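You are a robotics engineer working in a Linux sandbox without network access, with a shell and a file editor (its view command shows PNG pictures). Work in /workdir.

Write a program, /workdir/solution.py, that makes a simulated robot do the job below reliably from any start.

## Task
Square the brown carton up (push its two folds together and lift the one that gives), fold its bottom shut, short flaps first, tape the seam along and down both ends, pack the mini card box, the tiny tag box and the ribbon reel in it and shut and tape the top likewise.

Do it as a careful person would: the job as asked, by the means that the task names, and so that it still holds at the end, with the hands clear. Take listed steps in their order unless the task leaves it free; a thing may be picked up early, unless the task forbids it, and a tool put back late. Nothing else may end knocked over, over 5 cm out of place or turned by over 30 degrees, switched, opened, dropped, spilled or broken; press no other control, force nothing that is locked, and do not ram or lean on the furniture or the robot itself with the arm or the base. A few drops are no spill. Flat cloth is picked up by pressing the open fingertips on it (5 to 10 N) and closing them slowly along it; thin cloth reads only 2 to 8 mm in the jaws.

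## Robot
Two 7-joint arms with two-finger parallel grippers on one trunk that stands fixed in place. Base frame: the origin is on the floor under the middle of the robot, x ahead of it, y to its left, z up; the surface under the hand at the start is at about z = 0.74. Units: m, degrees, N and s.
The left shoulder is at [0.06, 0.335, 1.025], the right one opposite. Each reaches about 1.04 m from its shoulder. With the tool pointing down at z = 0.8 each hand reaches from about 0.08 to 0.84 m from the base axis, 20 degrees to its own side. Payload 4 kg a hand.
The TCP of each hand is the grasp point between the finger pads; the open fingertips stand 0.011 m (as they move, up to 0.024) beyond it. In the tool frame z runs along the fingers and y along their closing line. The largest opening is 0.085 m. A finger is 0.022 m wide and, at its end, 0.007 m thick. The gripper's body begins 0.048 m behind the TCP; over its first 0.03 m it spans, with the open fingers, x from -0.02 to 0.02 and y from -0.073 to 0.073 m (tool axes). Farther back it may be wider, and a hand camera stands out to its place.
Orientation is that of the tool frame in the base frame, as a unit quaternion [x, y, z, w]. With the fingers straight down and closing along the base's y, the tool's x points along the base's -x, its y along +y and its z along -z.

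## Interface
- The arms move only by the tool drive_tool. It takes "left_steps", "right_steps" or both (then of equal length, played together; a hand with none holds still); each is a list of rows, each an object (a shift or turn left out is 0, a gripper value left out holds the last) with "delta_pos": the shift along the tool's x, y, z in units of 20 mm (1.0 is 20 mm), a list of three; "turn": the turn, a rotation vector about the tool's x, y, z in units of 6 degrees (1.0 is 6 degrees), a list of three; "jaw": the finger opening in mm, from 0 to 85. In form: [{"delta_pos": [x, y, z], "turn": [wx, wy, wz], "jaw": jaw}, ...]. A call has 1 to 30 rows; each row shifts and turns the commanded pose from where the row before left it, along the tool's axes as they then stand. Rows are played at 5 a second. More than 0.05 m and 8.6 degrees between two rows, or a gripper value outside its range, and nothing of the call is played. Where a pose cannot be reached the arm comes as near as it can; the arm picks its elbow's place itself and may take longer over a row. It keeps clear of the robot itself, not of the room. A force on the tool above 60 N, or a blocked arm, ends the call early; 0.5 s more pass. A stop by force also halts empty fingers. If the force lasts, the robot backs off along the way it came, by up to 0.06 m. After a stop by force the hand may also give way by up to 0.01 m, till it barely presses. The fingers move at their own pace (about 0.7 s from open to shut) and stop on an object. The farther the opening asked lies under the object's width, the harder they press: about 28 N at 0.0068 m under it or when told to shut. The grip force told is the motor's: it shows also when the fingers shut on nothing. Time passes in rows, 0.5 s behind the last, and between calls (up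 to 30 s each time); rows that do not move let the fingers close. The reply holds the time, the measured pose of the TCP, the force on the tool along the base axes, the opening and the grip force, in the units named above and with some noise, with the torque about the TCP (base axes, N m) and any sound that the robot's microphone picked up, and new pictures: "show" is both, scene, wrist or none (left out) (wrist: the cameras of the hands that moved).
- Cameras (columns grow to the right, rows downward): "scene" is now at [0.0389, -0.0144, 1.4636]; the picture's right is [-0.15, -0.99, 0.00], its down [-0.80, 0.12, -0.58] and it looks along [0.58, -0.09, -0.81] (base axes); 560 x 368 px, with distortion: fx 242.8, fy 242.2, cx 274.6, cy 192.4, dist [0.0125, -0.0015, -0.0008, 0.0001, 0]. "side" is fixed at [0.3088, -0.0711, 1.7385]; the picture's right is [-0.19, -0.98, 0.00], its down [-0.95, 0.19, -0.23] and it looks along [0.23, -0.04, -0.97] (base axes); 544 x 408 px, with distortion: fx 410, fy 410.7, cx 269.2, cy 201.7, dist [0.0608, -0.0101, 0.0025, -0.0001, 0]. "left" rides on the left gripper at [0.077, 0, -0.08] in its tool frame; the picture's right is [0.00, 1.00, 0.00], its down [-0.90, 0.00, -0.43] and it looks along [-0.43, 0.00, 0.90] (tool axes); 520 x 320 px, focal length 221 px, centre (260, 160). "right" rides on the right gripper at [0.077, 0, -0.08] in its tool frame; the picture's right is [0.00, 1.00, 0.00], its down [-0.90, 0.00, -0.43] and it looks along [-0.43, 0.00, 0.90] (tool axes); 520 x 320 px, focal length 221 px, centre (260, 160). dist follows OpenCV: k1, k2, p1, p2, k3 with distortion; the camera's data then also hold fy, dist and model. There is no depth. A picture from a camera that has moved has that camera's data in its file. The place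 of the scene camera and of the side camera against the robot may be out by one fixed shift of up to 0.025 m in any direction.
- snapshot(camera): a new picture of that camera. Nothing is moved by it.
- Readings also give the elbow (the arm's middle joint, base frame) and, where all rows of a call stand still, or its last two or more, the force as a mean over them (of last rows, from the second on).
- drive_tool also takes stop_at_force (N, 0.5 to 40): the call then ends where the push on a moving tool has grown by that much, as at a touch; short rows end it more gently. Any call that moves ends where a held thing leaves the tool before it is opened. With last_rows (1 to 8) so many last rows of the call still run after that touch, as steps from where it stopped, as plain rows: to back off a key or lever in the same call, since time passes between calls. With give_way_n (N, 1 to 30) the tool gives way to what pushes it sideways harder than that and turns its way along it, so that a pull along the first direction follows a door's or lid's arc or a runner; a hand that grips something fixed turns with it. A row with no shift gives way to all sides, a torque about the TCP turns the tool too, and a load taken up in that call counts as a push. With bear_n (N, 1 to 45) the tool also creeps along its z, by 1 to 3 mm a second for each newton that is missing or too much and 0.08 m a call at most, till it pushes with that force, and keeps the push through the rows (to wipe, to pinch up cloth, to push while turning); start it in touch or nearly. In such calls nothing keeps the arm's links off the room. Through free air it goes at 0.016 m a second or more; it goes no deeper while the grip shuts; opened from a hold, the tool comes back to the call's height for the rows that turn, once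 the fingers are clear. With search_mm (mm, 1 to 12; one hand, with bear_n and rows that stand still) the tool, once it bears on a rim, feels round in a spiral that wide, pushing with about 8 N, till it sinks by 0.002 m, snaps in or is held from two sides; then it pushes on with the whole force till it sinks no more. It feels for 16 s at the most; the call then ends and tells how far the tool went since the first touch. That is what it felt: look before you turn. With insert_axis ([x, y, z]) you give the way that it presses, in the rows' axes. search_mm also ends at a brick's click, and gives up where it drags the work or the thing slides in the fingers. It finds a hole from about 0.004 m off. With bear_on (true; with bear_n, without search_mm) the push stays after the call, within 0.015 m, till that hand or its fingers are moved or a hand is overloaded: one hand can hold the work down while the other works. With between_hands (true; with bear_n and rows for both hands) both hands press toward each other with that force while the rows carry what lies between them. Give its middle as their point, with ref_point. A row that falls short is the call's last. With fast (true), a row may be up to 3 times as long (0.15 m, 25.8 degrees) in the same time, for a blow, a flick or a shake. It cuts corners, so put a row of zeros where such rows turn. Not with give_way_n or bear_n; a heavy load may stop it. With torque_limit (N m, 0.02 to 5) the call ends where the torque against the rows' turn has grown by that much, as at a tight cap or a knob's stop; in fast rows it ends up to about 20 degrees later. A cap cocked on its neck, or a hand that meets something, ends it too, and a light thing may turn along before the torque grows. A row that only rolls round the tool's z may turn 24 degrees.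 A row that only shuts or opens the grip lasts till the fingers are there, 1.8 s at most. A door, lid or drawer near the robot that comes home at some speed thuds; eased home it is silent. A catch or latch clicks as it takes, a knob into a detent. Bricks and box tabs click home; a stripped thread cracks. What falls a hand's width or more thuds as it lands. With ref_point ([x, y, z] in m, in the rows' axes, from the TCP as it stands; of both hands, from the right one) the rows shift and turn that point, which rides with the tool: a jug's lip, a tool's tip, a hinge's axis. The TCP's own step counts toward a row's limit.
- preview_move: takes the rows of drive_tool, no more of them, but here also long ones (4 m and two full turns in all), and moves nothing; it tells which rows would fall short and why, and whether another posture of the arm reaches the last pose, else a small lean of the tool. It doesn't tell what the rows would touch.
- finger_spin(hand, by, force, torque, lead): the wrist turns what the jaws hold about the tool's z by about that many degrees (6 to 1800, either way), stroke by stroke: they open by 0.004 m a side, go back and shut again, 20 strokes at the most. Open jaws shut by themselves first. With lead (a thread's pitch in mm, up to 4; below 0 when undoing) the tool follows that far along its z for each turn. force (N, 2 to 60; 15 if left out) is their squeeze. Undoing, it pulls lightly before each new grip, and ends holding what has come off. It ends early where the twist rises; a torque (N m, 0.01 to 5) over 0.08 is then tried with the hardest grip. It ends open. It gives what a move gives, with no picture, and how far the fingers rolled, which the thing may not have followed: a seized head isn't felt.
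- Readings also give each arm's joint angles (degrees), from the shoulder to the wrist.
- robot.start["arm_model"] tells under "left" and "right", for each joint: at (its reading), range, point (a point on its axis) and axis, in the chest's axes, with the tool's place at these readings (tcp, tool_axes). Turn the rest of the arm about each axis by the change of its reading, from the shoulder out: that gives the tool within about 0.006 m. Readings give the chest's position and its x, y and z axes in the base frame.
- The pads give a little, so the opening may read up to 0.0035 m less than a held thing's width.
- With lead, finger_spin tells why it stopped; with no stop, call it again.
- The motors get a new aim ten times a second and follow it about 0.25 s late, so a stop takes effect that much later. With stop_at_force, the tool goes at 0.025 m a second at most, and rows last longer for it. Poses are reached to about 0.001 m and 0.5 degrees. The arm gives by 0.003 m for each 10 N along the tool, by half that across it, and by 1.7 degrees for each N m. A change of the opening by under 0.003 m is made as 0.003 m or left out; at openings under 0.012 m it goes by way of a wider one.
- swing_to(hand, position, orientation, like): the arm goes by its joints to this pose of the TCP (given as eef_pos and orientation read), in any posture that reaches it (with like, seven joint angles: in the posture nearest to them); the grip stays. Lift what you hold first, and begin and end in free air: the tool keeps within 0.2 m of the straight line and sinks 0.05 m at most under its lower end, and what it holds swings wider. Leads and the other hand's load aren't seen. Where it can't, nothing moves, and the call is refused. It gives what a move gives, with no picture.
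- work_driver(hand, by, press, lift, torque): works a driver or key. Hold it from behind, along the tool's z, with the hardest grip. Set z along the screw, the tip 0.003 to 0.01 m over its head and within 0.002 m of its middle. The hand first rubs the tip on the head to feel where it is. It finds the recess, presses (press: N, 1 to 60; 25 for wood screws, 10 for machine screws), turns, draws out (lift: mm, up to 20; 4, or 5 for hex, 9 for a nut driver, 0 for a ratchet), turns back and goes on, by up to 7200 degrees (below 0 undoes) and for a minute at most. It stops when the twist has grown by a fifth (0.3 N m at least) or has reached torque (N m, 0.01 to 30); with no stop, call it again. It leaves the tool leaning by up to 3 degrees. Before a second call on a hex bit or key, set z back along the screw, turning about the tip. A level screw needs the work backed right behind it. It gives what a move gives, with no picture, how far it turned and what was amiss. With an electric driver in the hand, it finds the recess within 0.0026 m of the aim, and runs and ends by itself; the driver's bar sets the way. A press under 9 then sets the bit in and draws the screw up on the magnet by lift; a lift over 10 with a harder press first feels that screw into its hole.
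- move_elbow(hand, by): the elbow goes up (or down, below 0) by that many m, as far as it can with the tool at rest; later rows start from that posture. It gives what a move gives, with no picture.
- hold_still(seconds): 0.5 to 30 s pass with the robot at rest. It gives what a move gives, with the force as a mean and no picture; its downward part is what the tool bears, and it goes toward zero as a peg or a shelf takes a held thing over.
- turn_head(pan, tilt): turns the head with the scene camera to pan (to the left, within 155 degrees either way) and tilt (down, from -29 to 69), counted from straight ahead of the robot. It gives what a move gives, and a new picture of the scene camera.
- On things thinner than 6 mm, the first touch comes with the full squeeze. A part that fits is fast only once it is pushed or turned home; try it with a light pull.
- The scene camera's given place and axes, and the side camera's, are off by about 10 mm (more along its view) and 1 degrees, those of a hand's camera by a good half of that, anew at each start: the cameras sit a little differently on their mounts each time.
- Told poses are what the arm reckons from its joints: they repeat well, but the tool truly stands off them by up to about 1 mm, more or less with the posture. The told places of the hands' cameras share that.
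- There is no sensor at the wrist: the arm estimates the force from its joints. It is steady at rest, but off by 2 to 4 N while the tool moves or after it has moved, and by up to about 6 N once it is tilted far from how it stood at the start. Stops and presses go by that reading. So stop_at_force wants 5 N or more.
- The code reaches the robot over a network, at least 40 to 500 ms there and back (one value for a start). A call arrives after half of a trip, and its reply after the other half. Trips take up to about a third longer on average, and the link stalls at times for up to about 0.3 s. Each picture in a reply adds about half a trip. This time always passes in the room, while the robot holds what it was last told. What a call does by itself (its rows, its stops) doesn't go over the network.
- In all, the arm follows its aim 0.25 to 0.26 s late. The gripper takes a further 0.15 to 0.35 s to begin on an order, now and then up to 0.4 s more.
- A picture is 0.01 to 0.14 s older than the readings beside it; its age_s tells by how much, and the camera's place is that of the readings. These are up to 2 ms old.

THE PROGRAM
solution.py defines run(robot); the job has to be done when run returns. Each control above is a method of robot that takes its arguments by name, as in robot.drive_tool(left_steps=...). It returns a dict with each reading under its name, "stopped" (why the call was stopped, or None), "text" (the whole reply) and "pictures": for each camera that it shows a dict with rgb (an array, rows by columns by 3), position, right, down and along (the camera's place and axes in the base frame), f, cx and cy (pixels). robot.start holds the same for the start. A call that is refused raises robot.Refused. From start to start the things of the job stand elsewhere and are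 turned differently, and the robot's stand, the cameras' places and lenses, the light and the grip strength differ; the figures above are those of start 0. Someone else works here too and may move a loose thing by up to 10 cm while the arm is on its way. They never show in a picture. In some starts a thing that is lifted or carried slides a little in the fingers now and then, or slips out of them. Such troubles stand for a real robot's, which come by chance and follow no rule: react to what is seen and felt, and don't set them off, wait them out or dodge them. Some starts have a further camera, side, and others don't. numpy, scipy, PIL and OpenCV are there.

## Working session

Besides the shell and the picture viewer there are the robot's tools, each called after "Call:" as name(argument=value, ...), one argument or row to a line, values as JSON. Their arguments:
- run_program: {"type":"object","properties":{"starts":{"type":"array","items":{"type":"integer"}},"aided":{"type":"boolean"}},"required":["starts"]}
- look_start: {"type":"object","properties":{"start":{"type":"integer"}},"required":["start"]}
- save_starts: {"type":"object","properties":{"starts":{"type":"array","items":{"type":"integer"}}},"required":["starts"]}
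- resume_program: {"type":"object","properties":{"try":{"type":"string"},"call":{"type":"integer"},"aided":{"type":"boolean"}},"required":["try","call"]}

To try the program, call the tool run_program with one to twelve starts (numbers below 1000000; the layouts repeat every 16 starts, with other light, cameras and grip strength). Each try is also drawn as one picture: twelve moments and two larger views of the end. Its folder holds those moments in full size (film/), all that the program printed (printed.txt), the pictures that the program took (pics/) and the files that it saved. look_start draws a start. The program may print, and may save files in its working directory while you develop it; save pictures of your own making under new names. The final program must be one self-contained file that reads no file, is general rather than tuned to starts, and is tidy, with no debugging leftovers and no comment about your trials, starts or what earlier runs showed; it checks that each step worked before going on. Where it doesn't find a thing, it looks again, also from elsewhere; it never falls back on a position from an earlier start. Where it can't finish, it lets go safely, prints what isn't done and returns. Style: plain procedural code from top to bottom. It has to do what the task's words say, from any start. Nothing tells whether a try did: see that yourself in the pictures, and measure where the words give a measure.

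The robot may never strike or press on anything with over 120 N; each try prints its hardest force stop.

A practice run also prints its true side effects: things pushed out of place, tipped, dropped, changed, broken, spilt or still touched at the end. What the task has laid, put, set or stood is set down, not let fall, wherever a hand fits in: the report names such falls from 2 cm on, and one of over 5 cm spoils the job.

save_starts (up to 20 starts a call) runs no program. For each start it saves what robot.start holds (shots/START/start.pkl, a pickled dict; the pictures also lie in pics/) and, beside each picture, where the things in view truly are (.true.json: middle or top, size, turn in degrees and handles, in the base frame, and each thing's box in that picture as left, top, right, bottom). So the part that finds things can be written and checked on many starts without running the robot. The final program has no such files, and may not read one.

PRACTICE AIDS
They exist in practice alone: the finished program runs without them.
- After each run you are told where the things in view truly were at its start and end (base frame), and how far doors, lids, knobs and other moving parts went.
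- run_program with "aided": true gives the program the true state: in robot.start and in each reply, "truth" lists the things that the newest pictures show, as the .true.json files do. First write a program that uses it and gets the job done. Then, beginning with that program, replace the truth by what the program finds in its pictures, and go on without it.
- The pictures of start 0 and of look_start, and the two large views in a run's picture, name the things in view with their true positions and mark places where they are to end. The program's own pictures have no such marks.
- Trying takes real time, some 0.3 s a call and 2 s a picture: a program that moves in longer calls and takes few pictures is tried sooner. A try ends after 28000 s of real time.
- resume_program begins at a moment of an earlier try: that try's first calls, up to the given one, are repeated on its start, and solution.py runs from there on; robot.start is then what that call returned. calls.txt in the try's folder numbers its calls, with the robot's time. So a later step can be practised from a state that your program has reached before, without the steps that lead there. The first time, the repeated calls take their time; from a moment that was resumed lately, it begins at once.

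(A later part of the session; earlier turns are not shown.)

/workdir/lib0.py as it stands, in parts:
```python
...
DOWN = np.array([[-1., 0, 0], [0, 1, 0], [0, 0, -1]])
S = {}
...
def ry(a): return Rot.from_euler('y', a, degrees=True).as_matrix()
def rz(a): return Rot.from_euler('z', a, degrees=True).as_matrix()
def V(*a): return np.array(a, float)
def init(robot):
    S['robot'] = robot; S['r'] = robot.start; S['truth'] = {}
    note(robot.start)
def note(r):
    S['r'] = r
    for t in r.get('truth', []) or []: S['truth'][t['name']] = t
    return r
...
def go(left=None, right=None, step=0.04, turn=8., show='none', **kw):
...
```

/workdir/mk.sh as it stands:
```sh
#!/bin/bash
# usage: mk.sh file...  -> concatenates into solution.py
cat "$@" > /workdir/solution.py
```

Call:
run_program(
  starts=[0],
  aided=true,
)

```text
start 0: the program ran to its end; ended at 25 s after 14 calls; force stops 0; side effects: none; picture: runs/002_start0/film.png
truly, at the start (base frame, m): brown carton middle [0.481, -0.077, 0.742], turned -83.0 degrees; mini card box middle [0.633, 0.079, 0.756], turned 9.0 degrees; brown carton inside top [0.442, -0.082, 0.811], turned -83.0 degrees; tiny tag box middle [0.503, 0.1, 0.754], turned 144.0 degrees; ribbon reel middle [0.764, 0.078, 0.753], turned -167.0 degrees; brown carton back top flap middle [0.576, -0.202, 0.75], turned to 0.0 degrees (shut 90.0, open 0.0); brown carton back wall middle [0.497, -0.211, 0.75], turned to 178.0 degrees (shut 90.0, open 0.0); brown carton back bottom flap middle [0.417, -0.221, 0.75], turned to 0.0 degrees (shut 90.0, open 0.0); red tape gun middle [0.538, -0.52, 0.769], turned 5.0 degrees; brown carton front top flap middle [0.56, -0.068, 0.742], turned to 0.0 degrees (shut 90.0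, open 0.0); brown carton left top flap middle [0.553, -0.041, 0.748], turned to 0.0 degrees (shut 90.0, open 0.0); brown carton left wall middle [0.478, -0.05, 0.748], turned to 2.0 degrees (shut 90.0, open 0.0); brown carton front bottom flap middle [0.401, -0.087, 0.742], turned to 0.0 degrees (shut 90.0, open 0.0); carton leaflet middle [0.878, -0.221, 0.873], turned -81.0 degrees; brown carton left bottom flap middle [0.402, -0.059, 0.748], turned to 0.0 degrees (shut 90.0, open 0.0)
truly, at the end (base frame, m): brown carton middle [0.481, -0.077, 0.742], turned -83.0 degrees; mini card box middle [0.633, 0.079, 0.756], turned 9.0 degrees; brown carton inside top [0.442, -0.082, 0.811], turned -83.0 degrees; tiny tag box middle [0.503, 0.1, 0.754], turned 144.0 degrees; ribbon reel middle [0.764, 0.078, 0.753], turned -167.0 degrees; brown carton front bottom flap middle [0.401, -0.087, 0.742], turned to 0.0 degrees (shut 90.0, open 0.0); brown carton back bottom flap middle [0.417, -0.221, 0.75], turned to 0.0 degrees (shut 90.0, open 0.0); brown carton left bottom flap middle [0.402, -0.059, 0.748], turned to 0.0 degrees (shut 90.0, open 0.0); brown carton right bottom flap middle [0.424, -0.248, 0.744], turned to -0.0 degrees (shut 90.0, open 0.0); brown carton back wall middle [0.497, -0.211, 0.75], turned to 178.0 degrees (shut 90.0, open 0.0); brown carton left wall middle [0.478, -0.05, 0.748], turned to 2.0 degrees (shut 90.0, open 0.0); brown carton front top flap middle [0.56, -0.068, 0.742], turned to 0.0 degrees (shut 90.0, open 0.0); brown carton left top flap middle [0.553, -0.041, 0.748], turned to 0.0 degrees (shut 90.0, open 0.0); brown carton back top flap middle [0.576, -0.202, 0.75], turned to 0.0 degrees (shut 90.0, open 0.0); red tape gun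 middle [0.538, -0.52, 0.769], turned 5.0 degrees
truly, parts that move: brown carton back top flap turns from 90 (shut) to 0 (open) degrees: 0 at the start, 0 to 0 on the way, 0 at the end; brown carton back wall turns from 90 (shut) to 0 (open) degrees: 178 at the start, 178 to 178 on the way, 178 at the end; brown carton back bottom flap turns from 90 (shut) to 0 (open) degrees: 0 at the start, 0 to 0 on the way, 0 at the end; brown carton front top flap turns from 90 (shut) to 0 (open) degrees: 0 at the start, 0 to 0 on the way, 0 at the end; brown carton left top flap turns from 90 (shut) to 0 (open) degrees: 0 at the start, 0 to 0 on the way, 0 at the end; brown carton left wall turns from 90 (shut) to 0 (open) degrees: 2 at the start, 2 to 2 on the way, 2 at the end; brown carton front bottom flap turns from 90 (shut) to 0 (open) degrees: 0 at the start, 0 to 0 on the way, 0 at the end; brown carton left bottom flap turns from 90 (shut) to 0 (open) degrees: 0 at the start, 0 to 0 on the way, 0 at the end
2, 0.811], 'size': [0.178, 0.123], 'yaw': -83.0}, {'name': 'tiny tag box', 'centre': [0.503, 0.1, 0.754], 'size': [0.075, 0.05, 0.028], 'yaw': 144.0, 'tilt': 0, 'foot_top_z': [0.74, 0.768]}, {'name': 'ribbon reel', 'centre': [0.764, 0.078, 0.753], 'size': [0.052, 0.052, 0.026], 'yaw': -167.0, 'tilt': 0, 'foot_top_z': [0.74, 0.766]}, {'name': 'brown carton front bottom flap', 'centre': [0.401, -0.087, 0.742], 'handles': [[0.372, -0.059, 0.742]], 'moves': 'turns', 'axis': [-0.12, 0.99, 0.0], 'pivot': [0.436, -0.083, 0.742], 'now': 0.0, 'shut_open': [90.0, 0.0]}, {'name': 'brown carton back bottom flap', 'centre': [0.417, -0.221, 0.75], 'handles': [[0.395, -0.254, 0.75]], 'moves': 'turns', 'axis': [0.12, -0.99, 0.0], 'pivot': [0.451, -0.217, 0.75], 'now': 0.0, 'shut_open':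 [90.0, 0.0]}, {'name': 'brown carton left bottom flap', 'centre': [0.402, -0.059, 0.748], 'handles': [[0.379, -0.083, 0.749]], 'moves': 'turns', 'axis': [0.12, -0.99, 0.03], 'pivot': [0.436, -0.055, 0.748], 'now': 0.0, 'shut_open': [90.0, 0.0]}, {'name': 'brown carton right bottom flap', 'centre': [0.424, -0.248, 0.744], 'handles': [[0.396, -0.229, 0.743]], 'moves': 'turns', 'axis': [-0.12, 0.99, -0.03], 'pivot': [0.458, -0.244, 0.744], 'now': -0.0, 'shut_open': [90.0, 0.0]}, {'name': 'brown carton back wall', 'centre': [0.497, -0.211, 0.75], 'moves': 'turns', 'axis': [-0.99, -0.12, 0.0], 'pivot': [0.508, -0.306, 0.748], 'now': 178.0, 'shut_open': [90.0, 0.0]}, {'name': 'brown carton left wall', 'centre': [0.478, -0.05, 0.748], 'moves': 'turns', 'axis': [-0.99, -0.12, 0.0], 'pivot': [0.486, -0.117, 0.749], 'now': 2.0, 'shut_open': [90.0, 0.0]}, {'name': 'brown carton front top flap', 'centre': [0.56, -0.068, 0.742], 'handles': [[0.586, -0.065, 0.742]], 'moves': 'turns', 'axis': [0.12, -0.99, 0.0], 'pivot': [0.526, -0.072, 0.742], 'now': 0.0, 'shut_open': [90.0, 0.0]}, {'name': 'brown carton left top flap', 'centre': [0.553, -0.041, 0.748], 'handles': [[0.579, -0.038, 0.748]], 'moves': 'turns', 'axis': [-0.12, 0.99, -0.03], 'pivot': [0.519, -0.045, 0.748], 'now': 0.0, 'shut_open': [90.0, 0.0]}, {'name': 'brown carton back top flap', 'centre': [0.576, -0.202, 0.75], 'handles': [[0.602, -0.199, 0.75]], 'moves': 'turns', 'axis': [-0.12, 0.99, 0.0], 'pivot': [0.542, -0.206, 0.75], 'now': 0.0, 'shut_open': [90.0, 0.0]}, {'name': 'red tape gun', 'centre': [0.538, -0.52, 0.769], 'size': [0.307, 0.125, 0.058], 'yaw': 5.0, 'tilt': 0, 'foot_top_z': [0.74, 0.798], 'handles': [[0.447, -0.545, 0.769]]}]
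```

```bash
cd /workdir; R=runs/002_start0; ls $R $R/pics | head -50; cut -c1-260 $R/printed.txt | head -40; cat $R/calls.txt | cut -c1-200 | head -5
cat > mont.py <<'E'
import sys
from PIL import Image, ImageDraw
# usage: mont.py out cols scale files...
out,cols,sc=sys.argv[1],int(sys.argv[2]),float(sys.argv[3]); fs=sys.argv[4:]
ims=[]
for f in fs:
    crop=None
    if '@' in f: f,c=f.split('@'); crop=tuple(map(int,c.split(',')))
    im=Image.open(f).convert('RGB')
    if crop: im=im.crop(crop)
    im=im.resize((int(im.width*sc),int(im.height*sc)),Image.LANCZOS)
    ImageDraw.Draw(im).text((2,2),f.split('/')[-1],fill=(255,255,0)); ims.append(im)
w=max(i.width for i in ims); h=max(i.height for i in ims)
M=Image.new('RGB',(w*cols,h*((len(ims)+cols-1)//cols)))
for k,im in enumerate(ims): M.paste(im,((k%cols)*w,(k//cols)*h))
M.save(out)
E
python3 mont.py tmp/a.png 2 1.6 $(ls $R/pics/*_right.png | grep -v 000_ | head -6)
```

```text
runs/002_start0:
calls.txt
film
film.png
pics
printed.txt
solution.py

runs/002_start0/pics:
000_left.json
000_left.png
000_right.json
000_right.png
000_scene.json
000_scene.png
000_side.json
000_side.png
002_right.json
002_right.png
003_right.json
003_right.png
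005_right.json
005_right.png
006_right.json
006_right.png
007_right.json
007_right.png
010_right.json
010_right.png
011_right.json
011_right.png
012_right.json
012_right.png
015_right.json
015_right.png
017_right.json
017_right.png
 t1.9 right [ 0.5003 -0.3501  1.    ] err [ 0.3 -0.1  0. ] 0.2 F [0.8, 0.4, -0.9] gap 0.0853 q [-43, 36, -67, 89, 33, 78, 152]
 t3.8 right [ 0.6995 -0.2435  0.989 ] err [-0.5  1.5 -1. ] 0.3 F [0.5, 1.6, -0.4] gap 0.0853 q [-23, 33, -44, 102, 76, 21, 116]
time: 3.8
left_eef_pos: [0.5147, 0.174, 1.0268]
left_orientation: [0.0, 1.0, 0.0, 0.0]
left_force: [0.6, -1.1, 0.2]
left_ft_torque: [0.07, 0.04, 0.01]
left_finger_gap: 0.0853
left_gripper_force: 0.0
left_joint angles: [2.7, 26.9, -25.9, 77.9, 11.7, 77.8, 151.4]
left_elbow: [0.2481, 0.327, 1.401]
right_eef_pos: [0.6995, -0.2435, 0.989]
right_orientation: [-0.073, 0.922, 0.031, 0.379]
right_force: [0.5, 1.6, -0.4]
right_ft_torque: [-0.01, -0.04, -0.28]
right_finger_gap: 0.0853
right_gripper_force: 0.2
right_joint angles: [-22.9, 33.0, -44.3, 101.7, 76.5, 21.2, 115.7]
right_elbow: [0.2649, -0.4241, 1.3798]
right joints allow a turn about the tool's z of: [360.0, -60.0]
chest position: [-0.0, -0.0002, 1.0247]
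chest axes: [[1.0, 0.0001, 0.0001], [-0.0001, 1.0, 0.0001], [-0.0001, -0.0001, 1.0]]
head pan, tilt: [-8.6, 54.4]
 t5.9 right [ 0.7199 -0.1614  1.0006] err [-0.1 -1.4  0.6] 0.3 F [0.7, 2.0, -0.3] gap 0.0853 q [-10, 36, -43, 94, 76, 30, 111]
 t7.5 right [ 0.7499 -0.3291  1.    ] err [-0.1  0.9  0. ] 0.2 F [0.3, 2.4, -0.5] gap 0.0853 q [-36, 41, -53, 91, 64, 25, 141]
 t8.9 right [ 0.7308 -0.3202  0.8797] err [ 0.8 -0.2 -0.3] 0.3 F [-0.7, 1.2, -0.1] gap 0.0853 q [-29, 51, -50, 87, 62, 35, 144]
 t10.5 right [ 0.7096 -0.1605  0.8807] err [-0.4 -0.5  0.7] 0.3 F [-0.2, -0.1, -0.5] gap 0.0853 q [-9, 49, -45, 87, 67, 39, 123]
 t12.2 right [ 0.6009 -0.3008  0.9499] err [ 0.9 -0.8 -0.1] 0.7 F [0.8, 1.1, 0.4] gap 0.0853 q [-24, 48, -56, 72, 38, 80, 151]
 t14.5 right [ 0.5991 -0.5032  0.9039] err [-0.9 16.8  3.9] 2.2 F [0.9, 1.2, 0.8] gap 0.0853 q [-28, 72, -72, 34, 64, 118, 176]
 t15.3 right [ 0.6043 -0.5013  0.8971] err [-55.7  -1.3  47.1] 2.2 F [0.2, 0.7, -1.0] gap 0.0853 q [-27, 73, -72, 32, 64, 117, 176]
 t16.5 right [ 0.5291 -0.5     0.849 ] err [-0.9  0.  -1. ] 0.3 F [-0.3, 0.4, -1.0] gap 0.0853 q [-40, 74, -76, 61, 61, 109, 161]
 t17.9 right [ 0.6008 -0.4502  0.9504] err [ 0.8 -0.2  0.4] 0.2 F [-0.1, 1.8, 0.3] gap 0.0853 q [-43, 62, -85, 69, 62, 95, 154]
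 t20.8 right [ 0.5697 -0.4198  0.8093] err [-0.3  0.2 -0.7] 0.5 F [1.6, 0.0, -0.8] gap 0.0853 q [-29, 60, -58, 91, 70, 77, 40]
 t22.4 right [ 0.5711 -0.4202  0.9512] err [ 1.1 -0.2  1.2] 0.4 F [-0.6, 0.6, 0.3] gap 0.0853 q [-31, 49, -65, 81, 61, 90, 53]
 t25.3 right [ 0.3295 -0.1506  0.7983] err [-0.5 -0.6 -1.7] 0.2 F [0.1, -1.1, 0.5] gap 0.0853 q [1, 54, -73, 142, 93, 68, 39]
[{'name': 'brown carton', 'centre': [0.481, -0.077, 0.742], 'size': [0.19, 0.091, 0.004], 'yaw': -83.0, 'tilt': 0, 'foot_top_z': [0.74, 0.743]}, {'name': 'mini card box', 'centre': [0.633, 0.079, 0.756], 'size': [0.09, 0.055, 0.032], 'yaw': 9.0, 'tilt': 0, 'fo
1 1.9 s drive_tool
2 3.8 s drive_tool
3 5.9 s drive_tool
4 7.5 s drive_tool
5 8.9 s drive_tool
```

View /workdir/tmp/a.png

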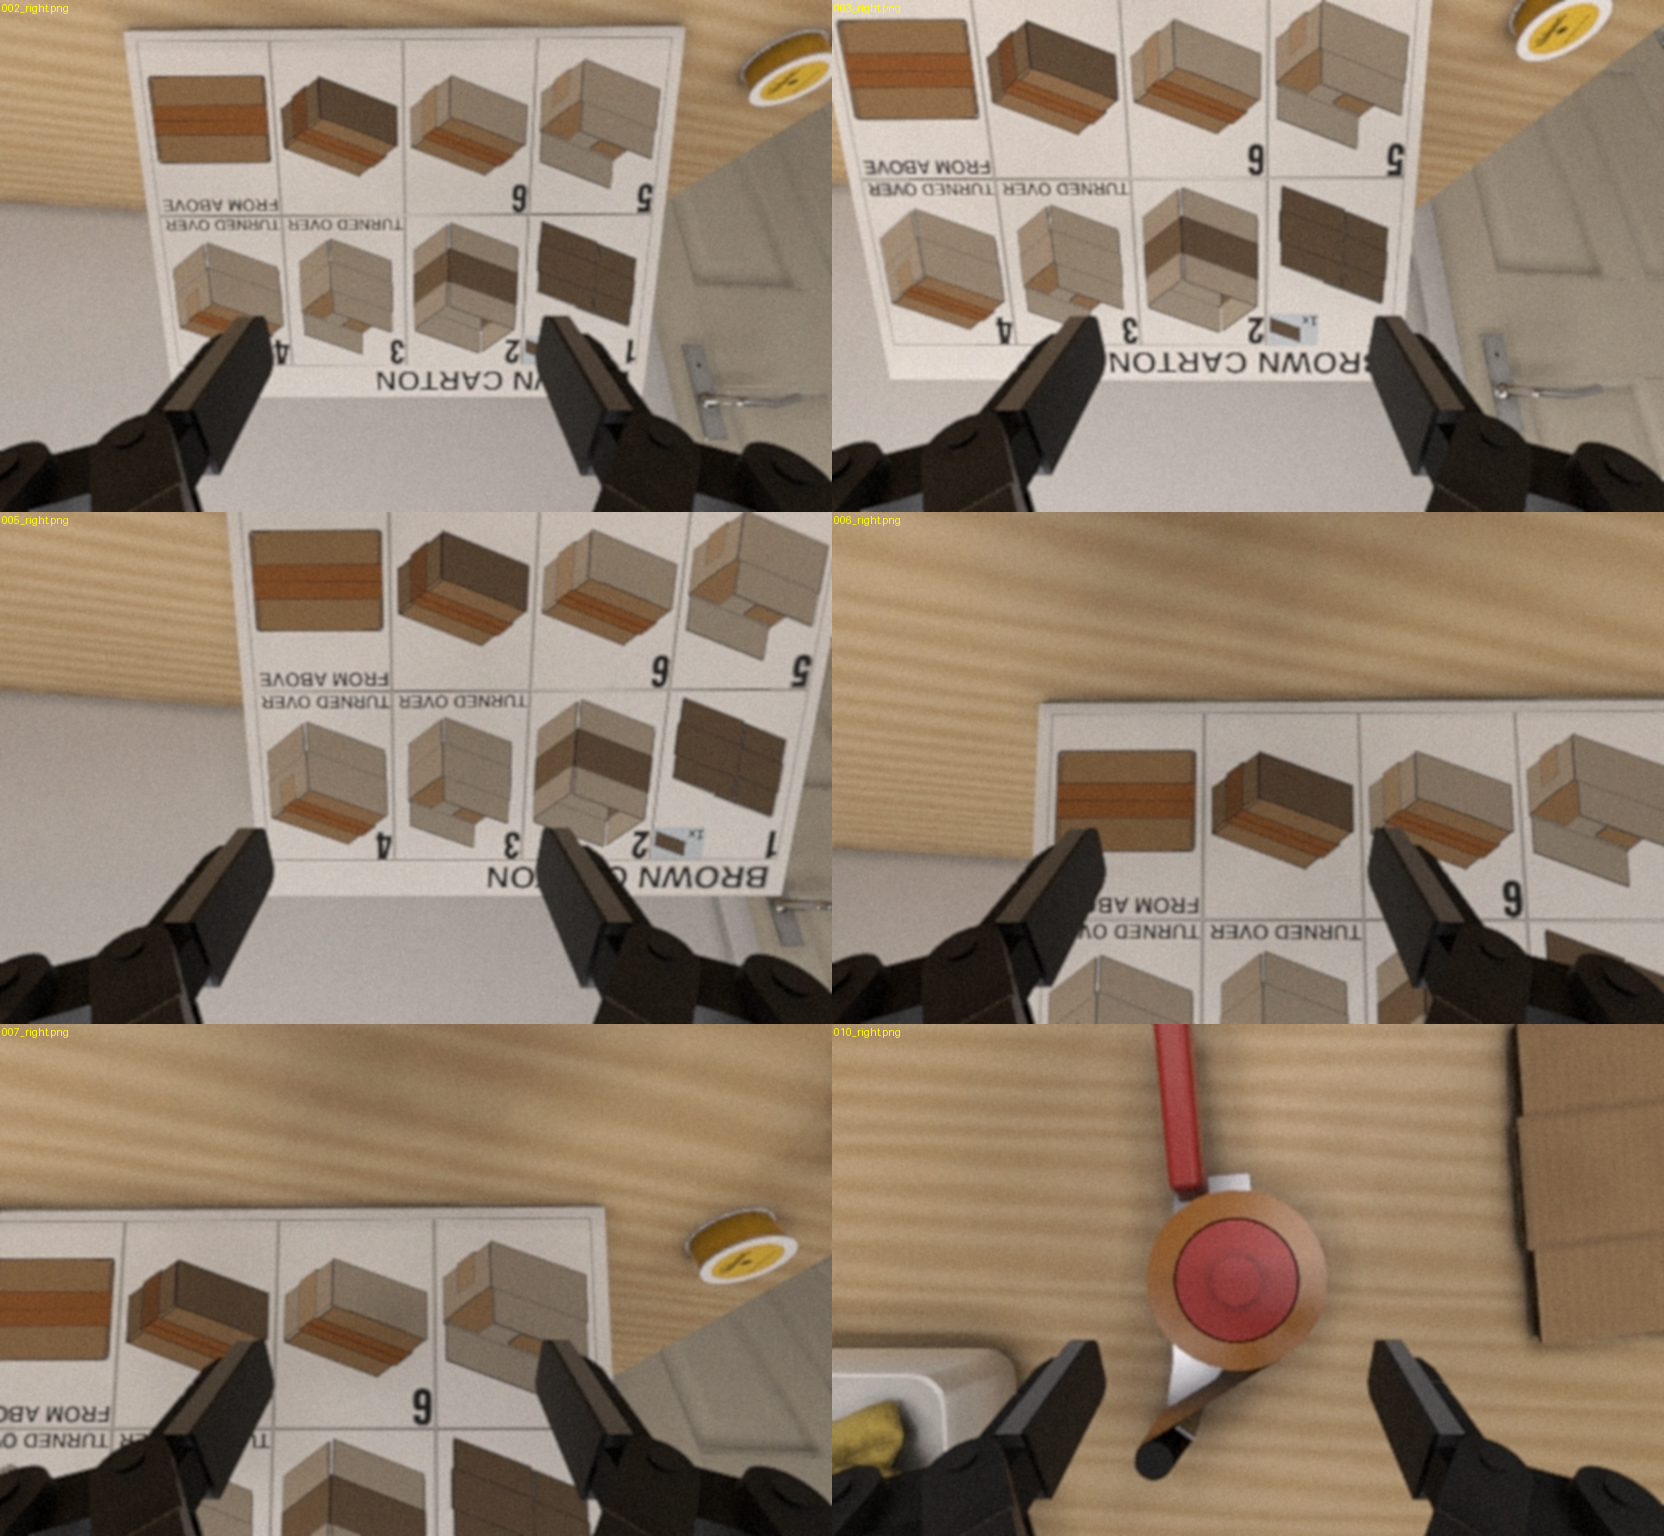

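```bash
cd /workdir; R=runs/002_start0; python3 mont.py tmp/a.png 2 1.6 $R/pics/011_right.png $R/pics/012_right.png $R/pics/015_right.png $R/pics/017_right.png; python3 mont.py tmp/b.png 1 5 $R/pics/011_right.png@160,170,350,320
```

```text
(no output)
```

View /workdir/tmp/a.png

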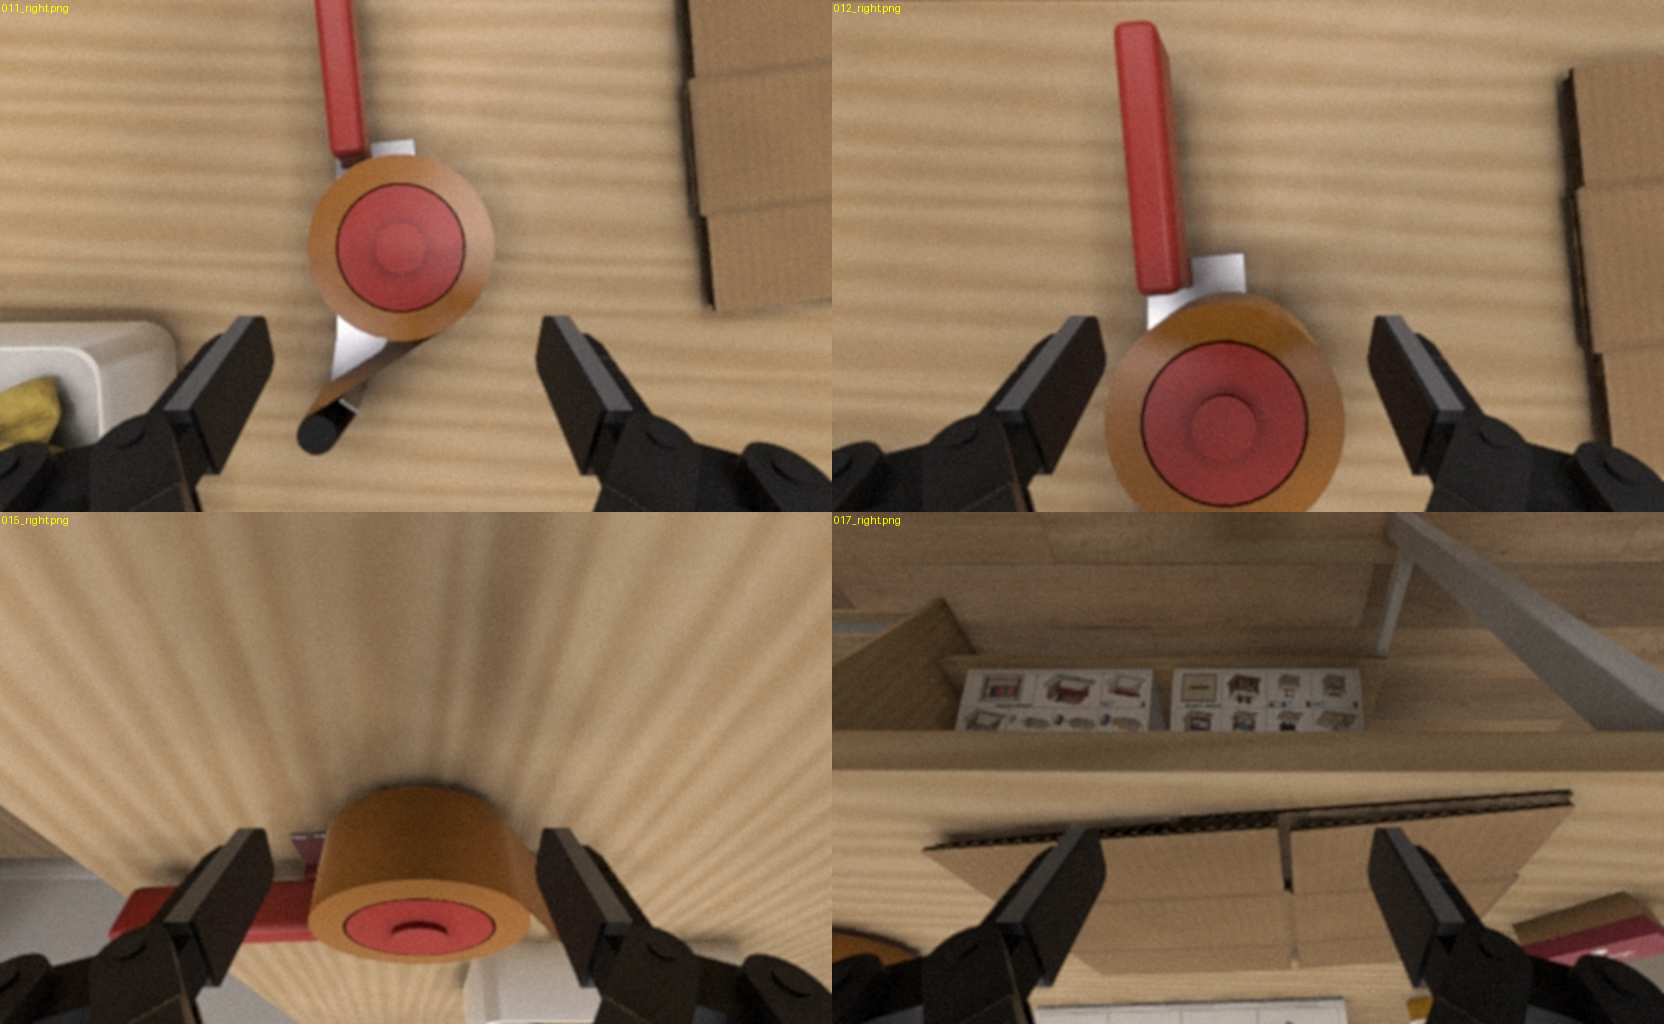

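```bash
cd /workdir; cat > vt.py <<'E'
import json, numpy as np, cv2
np.set_printoptions(precision=4, suppress=True, linewidth=160)
def load(f):
    j=json.load(open(f.replace('.png','.json')))
    j={k:(np.array(v) if isinstance(v,list) else v) for k,v in j.items()}
    j['rgb']=cv2.imread(f)[:,:,::-1].copy()
    return j
def project(c,P):
    P=np.asarray(P,float); d=P-c['position']
    z=d@c['along']; x=d@c['right']/z; y=d@c['down']/z
    if 'dist' in c:
        k1,k2,p1,p2,k3=c['dist']; r2=x*x+y*y; s=1+k1*r2+k2*r2**2+k3*r2**3
        x,y=x*s+2*p1*x*y+p2*(r2+2*x*x), y*s+p1*(r2+2*y*y)+2*p2*x*y
    return np.stack([c['cx']+c['f']*x, c['cy']+c.get('fy',c['f'])*y],-1)
def ray(c,u,v):
    if 'dist' in c:
        K=np.array([[c['f'],0,c['cx']],[0,c.get('fy',c['f']),c['cy']],[0,0,1]])
        x,y=cv2.undistortPoints(np.array([[[u,v]]],float),K,np.array(c['dist'],float))[0,0]
    else: x,y=(u-c['cx'])/c['f'],(v-c['cy'])/c['f']
    return c['along']+x*c['right']+y*c['down']
def onz(c,u,v,z):
    d=ray(c,u,v); return c['position']+d*(z-c['position'][2])/d[2]
def ortho(c,o,ex,ey,w,h,res,grid=0.01):
    # o: centre; ex right, ey up
    xs=(np.arange(int(w/res))+.5)*res-w/2; ys=h/2-(np.arange(int(h/res))+.5)*res
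    P=np.asarray(o)+xs[None,:,None]*np.asarray(ex)+ys[:,None,None]*np.asarray(ey)
    uv=(project(c,P)-0.5).astype(np.float32)
    im=cv2.remap(c['rgb'],uv[...,0],uv[...,1],cv2.INTER_CUBIC)
    if grid:
        for x in np.arange(-round(w/2/grid),round(w/2/grid)+1):
            for y in np.arange(-round(h/2/grid),round(h/2/grid)+1):
                cv2.circle(im,(int((x*grid+w/2)/res),int((h/2-y*grid)/res)),2 if x%5==0 and y%5==0 else 1,(0,255,255) if x or y else (0,255,0),-1)
    return im
def save(f,im): cv2.imwrite(f,im[:,:,::-1])
E
python3 -c "
from vt import *
a=np.radians(5); ex=np.array([np.cos(a),np.sin(a),0]); ey=np.array([-np.sin(a),np.cos(a),0])
c=load('runs/002_start0/pics/010_right.png'); c2=load('runs/002_start0/pics/012_right.png')
save('tmp/a.png',np.vstack([ortho(c,[0.538,-0.52,0.793],ex,ey,0.34,0.14,0.0003),ortho(c2,[0.538,-0.52,0.787],ex,ey,0.34,0.14,0.0003)]))
"
cat > e2.py <<'E'

def run(robot):
    init(robot)
    R = rz(5) @ DOWN
    h = V(0.447,-0.545,0.769)
    go(right=[(h+V(0,0,0.15), R, 60),(h+V(0,0,0.003), R)])
    r = go(right=[(h+V(0,0,0.003), R, 0)])
    r = note(robot.hold_still(seconds=0.5)); print(r['right_finger_gap'], r['right_gripper_force'], r['right_force'])
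    go(right=[(h+V(0,0,0.2), R)])
    r = note(robot.hold_still(seconds=1)); print(r['right_finger_gap'], r['right_gripper_force'], r['right_force'], r['right_ft_torque'])
    R = rz(90) @ DOWN
    go(left=[(V(0.5,0.25,1.05), DOWN)], right=[(V(0.5,-0.25,0.90), R)])
    # nose is near (0.517, -0.01, 0.90)
    go(left=[(V(0.56,0.0,0.97), ry(20)@DOWN)], show='both')
    print([t for t in S['r']['truth'] if 'gun' in t['name']])
    go(left=[(V(0.56,0.08,1.0), ry(20)@DOWN)])
    go(left=[(V(0.52,0.06,0.90), rz(-90)@ry(-60)@DOWN)], show='wrist')
    go(left=[(V(0.5,0.2,1.0), DOWN)])
    go(left=[(V(0.44,0.0,0.95), ry(-30)@DOWN)], show='wrist')
    go(left=[(V(0.5,0.2,1.0), DOWN)])
    go(right=[(V(0.5,-0.25,0.90), rz(50)@DOWN)])
    go(left=[(V(0.60,-0.01,0.93), rz(-50)@ry(-40)@DOWN)], show='wrist')
E
./mk.sh lib0.py e2.py
```

```text
(no output)
```

View /workdir/tmp/a.png

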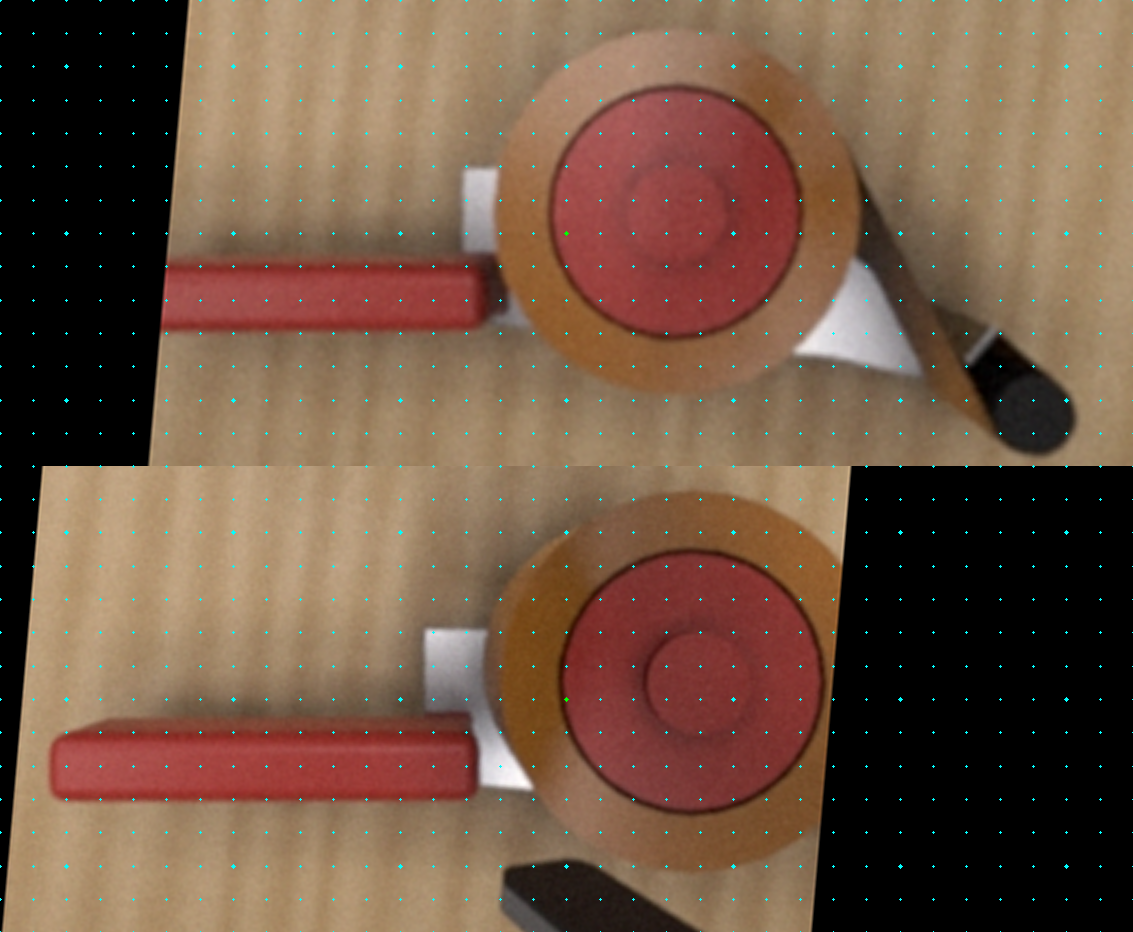

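Call:
run_program(
  starts=[0],
  aided=true,
)

```text
start 0: the program ran to its end; ended at 29 s after 14 calls; force stops 0; side effects: tape gun is still touched; picture: runs/003_start0/film.png
truly, at the start (base frame, m): brown carton middle [0.481, -0.077, 0.742], turned -83.0 degrees; mini card box middle [0.633, 0.079, 0.756], turned 9.0 degrees; brown carton inside top [0.442, -0.082, 0.811], turned -83.0 degrees; tiny tag box middle [0.503, 0.1, 0.754], turned 144.0 degrees; ribbon reel middle [0.764, 0.078, 0.753], turned -167.0 degrees; brown carton back top flap middle [0.576, -0.202, 0.75], turned to 0.0 degrees (shut 90.0, open 0.0); brown carton back wall middle [0.497, -0.211, 0.75], turned to 178.0 degrees (shut 90.0, open 0.0); brown carton back bottom flap middle [0.417, -0.221, 0.75], turned to 0.0 degrees (shut 90.0, open 0.0); red tape gun middle [0.538, -0.52, 0.769], turned 5.0 degrees; brown carton front top flap middle [0.56, -0.068, 0.742], turned to 0.0 degrees (shut 90.0, open 0.0); brown carton left top flap middle [0.553, -0.041, 0.748], turned to 0.0 degrees (shut 90.0, open 0.0); brown carton left wall middle [0.478, -0.05, 0.748], turned to 2.0 degrees (shut 90.0, open 0.0); brown carton front bottom flap middle [0.401, -0.087, 0.742], turned to 0.0 degrees (shut 90.0, open 0.0); carton leaflet middle [0.878, -0.221, 0.873], turned -81.0 degrees; brown carton left bottom flap middle [0.402, -0.059, 0.748], turned to 0.0 degrees (shut 90.0, open 0.0)
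truly, at the end (base frame, m): mini card box middle [0.633, 0.079, 0.756], turned 9.0 degrees; brown carton inside top [0.441, -0.082, 0.811], turned -83.0 degrees; tiny tag box middle [0.503, 0.1, 0.754], turned 144.0 degrees; ribbon reel middle [0.764, 0.078, 0.753], turned -167.0 degrees; red tape gun middle [0.542, -0.171, 0.843], turned 50.0 degrees; brown carton back wall middle [0.497, -0.211, 0.75], turned to 178.0 degrees (shut 90.0, open 0.0); brown carton back bottom flap middle [0.417, -0.221, 0.75], turned to 0.0 degrees (shut 90.0, open 0.0); brown carton back top flap middle [0.576, -0.202, 0.75], turned to 0.6 degrees (shut 90.0, open 0.0); brown carton left top flap middle [0.553, -0.041, 0.748], turned to 0.0 degrees (shut 90.0, open 0.0); brown carton front top flap middle [0.56, -0.068, 0.742], turned to 0.0 degrees (shut 90.0, open 0.0); brown carton left wall middle [0.478, -0.05, 0.748], turned to 2.0 degrees (shut 90.0, open 0.0); brown carton front bottom flap middle [0.401, -0.087, 0.742], turned to -0.0 degrees (shut 90.0, open 0.0); brown carton left bottom flap middle [0.402, -0.059, 0.748], turned to 0.0 degrees (shut 90.0, open 0.0); carton leaflet middle [0.878, -0.221, 0.873], turned -81.0 degrees
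truly, parts that move: brown carton back top flap turns from 90 (shut) to 0 (open) degrees: 0 at the start, 0 to 0.6 on the way, 0.6 at the end; brown carton back wall turns from 90 (shut) to 0 (open) degrees: 178 at the start, 178 to 178 on the way, 178 at the end; brown carton back bottom flap turns from 90 (shut) to 0 (open) degrees: 0 at the start, 0 to 0 on the way, 0 at the end; brown carton front top flap turns from 90 (shut) to 0 (open) degrees: 0 at the start, 0 to 0 on the way, 0 at the end; brown carton left top flap turns from 90 (shut) to 0 (open) degrees: 0 at the start, 0 to 0 on the way, 0 at the end; brown carton left wall turns from 90 (shut) to 0 (open) degrees: 2 at the start, 2 to 2 on the way, 2 at the end; brown carton front bottom flap turns from 90 (shut) to 0 (open) degrees: 0 at the start, 0 to 0 on the way, -0 at the end; brown carton left bottom flap turns from 90 (shut) to 0 (open) degrees: 0 at the start, 0 to 0 on the way, 0 at the end
 t3.1 right [ 0.4469 -0.544   0.7723] err [-0.1  1.   0.3] 0.2 F [0.9, 0.9, -0.5] gap 0.0603 q [-65, 59, -61, 106, 63, 57, 161]
 t4.4 right [ 0.4466 -0.5463  0.7725] err [-0.4 -1.3  0.5] 0.1 F [1.3, 1.4, -0.9] gap 0.022 q [-65, 59, -61, 105, 63, 57, 161]
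0.022 27.6 [2.1, 1.1, -1.0]
 t7.7 right [ 0.4486 -0.5439  0.9696] err [1.6 1.1 0.6] 0.3 F [0.4, 0.6, -5.1] gap 0.022 q [-71, 48, -82, 92, 48, 83, 171]
0.022 27.0 [0.4, 0.7, -4.6] [-0.1, 0.56, -0.11]
 t11.5 left [0.5032 0.2295 1.0434] err [  3.2 -20.5  -6.6] 0.1 F [0.1, -4.7, 1.9] gap 0.0853 q [-5, 23, -26, 81, 10, 78, 158]
 t11.5 right [ 0.4831 -0.337   0.9223] err [-16.9 -87.   22.3] 26.5 F [-0.1, 0.1, 0.0] gap 0.022 q [-38, 83, -120, 102, 77, 117, 174]
 t13.6 left [ 0.5598 -0.0001  0.9708] err [-0.2 -0.1  0.8] 0.3 F [0.9, 0.2, 2.4] gap 0.0853 q [26, 66, -24, 14, 10, 118, 144]
[{'name': 'red tape gun', 'centre': [0.506, -0.253, 0.861], 'size': [0.307, 0.125, 0.058], 'yaw': 63.0, 'tilt': 37, 'foot_top_z': [0.743, 0.979], 'handles': [[0.488, -0.327, 0.919]]}]
 t14.8 left [0.5598 0.0797 0.9992] err [-0.2 -0.3 -0.8] 0.2 F [1.7, -2.3, 0.5] gap 0.0853 q [17, 56, -21, 31, 8, 112, 150]
 t18.8 left [0.5287 0.0645 0.9194] err [ 8.7  4.5 19.4] 22.7 F [1.8, -2.9, 3.7] gap 0.0853 q [-21, 108, -135, 103, 92, 91, 176]
 t21.7 left [0.4999 0.1993 1.0013] err [-0.1 -0.7  1.3] 0.3 F [1.2, -2.2, 2.0] gap 0.0853 q [-24, 59, -99, 85, 59, 101, 113]
 t23.5 left [0.4392 0.0006 0.9489] err [-0.8  0.6 -1.1] 0.6 F [0.5, -0.8, 1.6] gap 0.0853 q [10, 51, -82, 106, 81, 86, 68]
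 t25.4 left [0.5013 0.2002 0.9993] err [ 1.3  0.2 -0.7] 0.5 F [-0.4, -2.6, 2.8] gap 0.0853 q [-24, 59, -99, 85, 59, 100, 114]
 t26.7 right [ 0.4991 -0.2504  0.8975] err [-0.9 -0.4 -2.5] 0.2 F [-1.1, -0.9, -0.8] gap 0.022 q [-30, 75, -104, 98, 73, 102, 158]
 t29.0 left [ 0.6002 -0.0105  0.9301] err [ 0.2 -0.5  0.1] 0.3 F [0.5, -3.0, 2.5] gap 0.0853 q [-16, 76, -98, 99, 99, 63, 140]
```

```bash
cd /workdir; R=runs/003_start0; ls $R/pics/*.png | grep -v 000_; python3 mont.py tmp/a.png 2 1.4 $(ls $R/pics/*.png | grep -v 000_ | grep -v side)
```

```text
runs/003_start0/pics/009_left.png
runs/003_start0/pics/009_scene.png
runs/003_start0/pics/011_left.png
runs/003_start0/pics/014_left.png
runs/003_start0/pics/018_left.png
```

View /workdir/tmp/a.png

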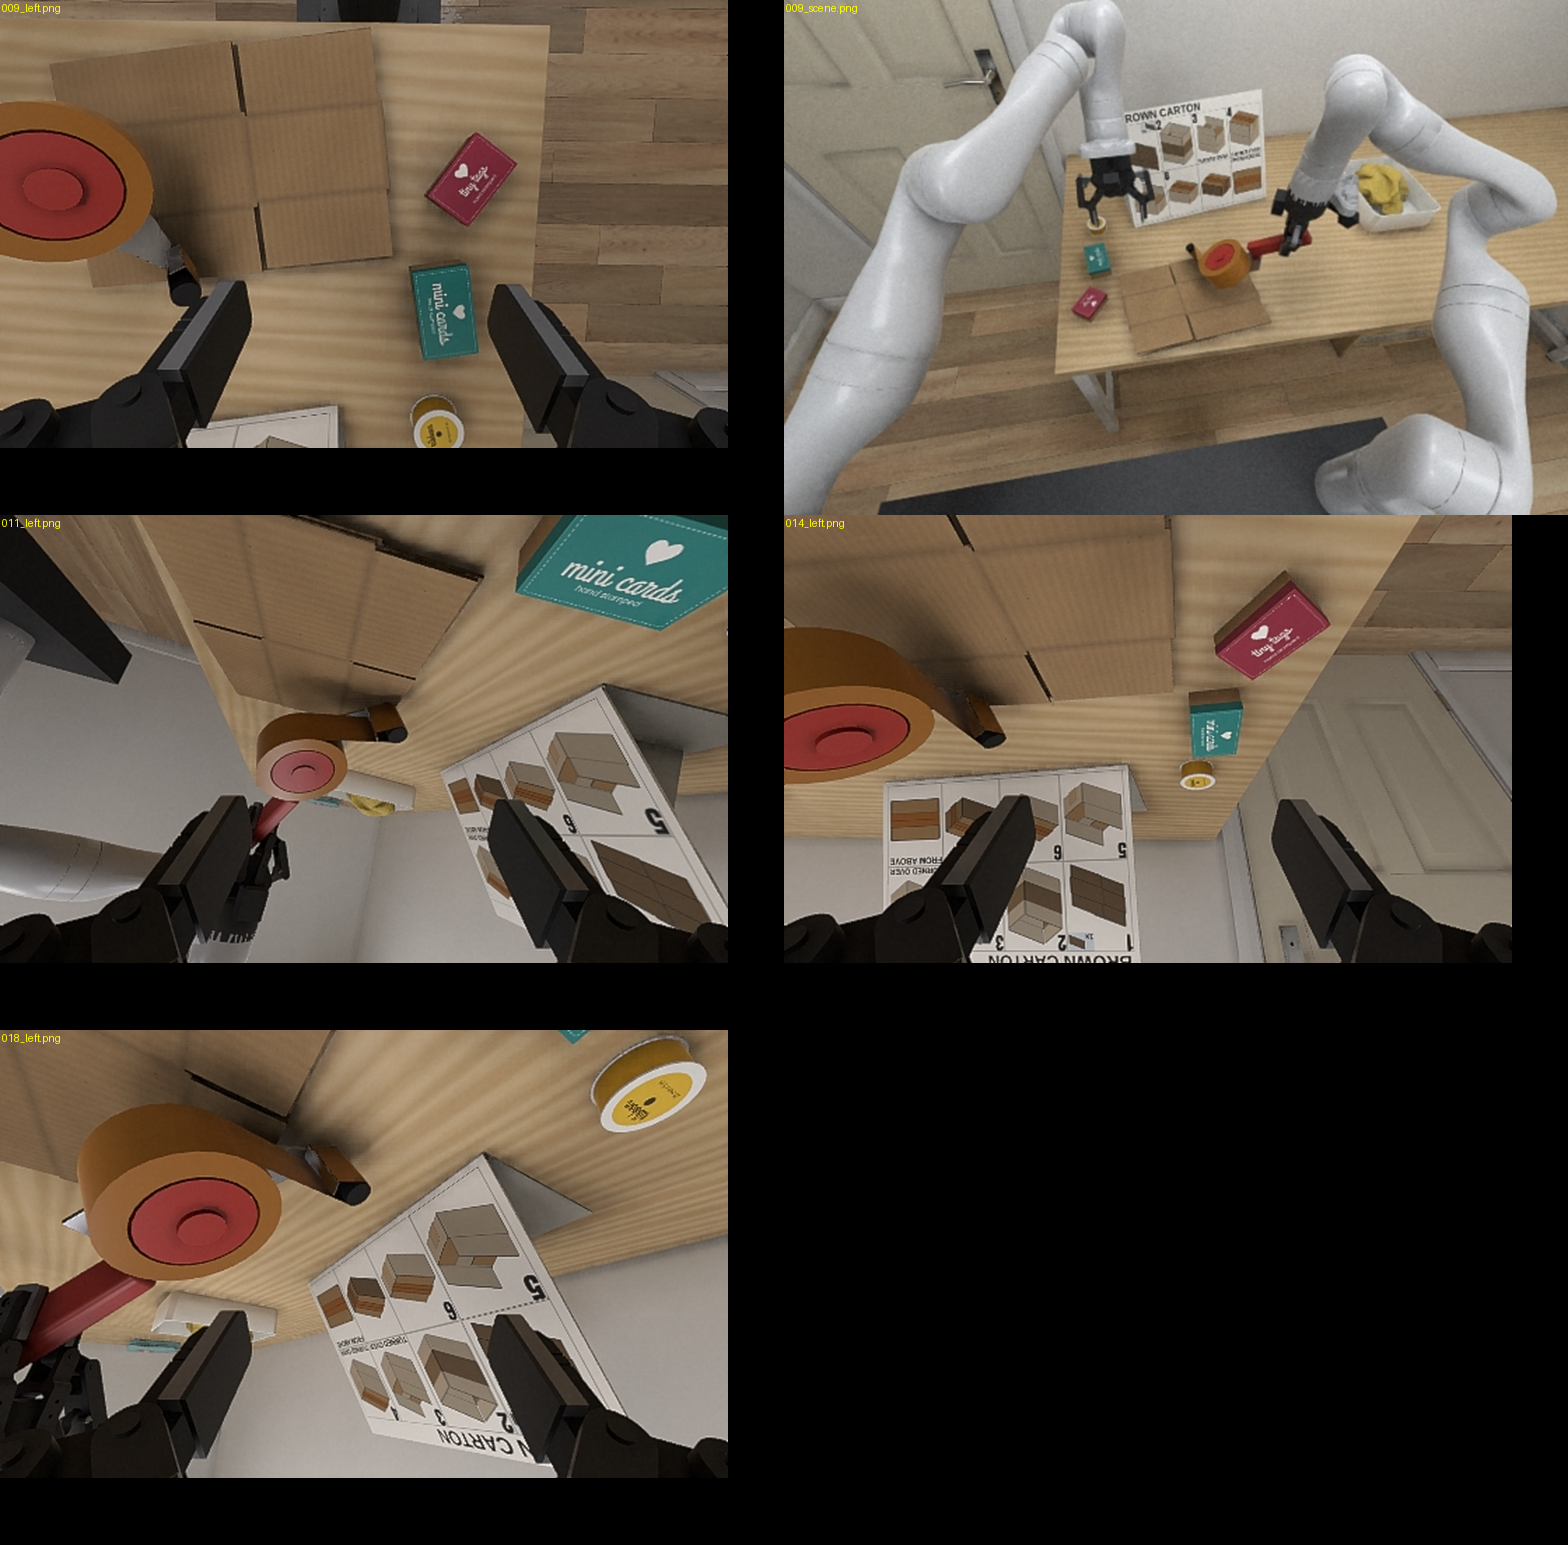

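```bash
cd /workdir; R=runs/003_start0; python3 mont.py tmp/a.png 2 6 $R/pics/011_left.png@220,115,310,185 $R/pics/018_left.png@185,65,275,135 $R/pics/014_left.png@80,115,170,185 $R/pics/009_left.png@80,150,170,220
```

```text
(no output)
```

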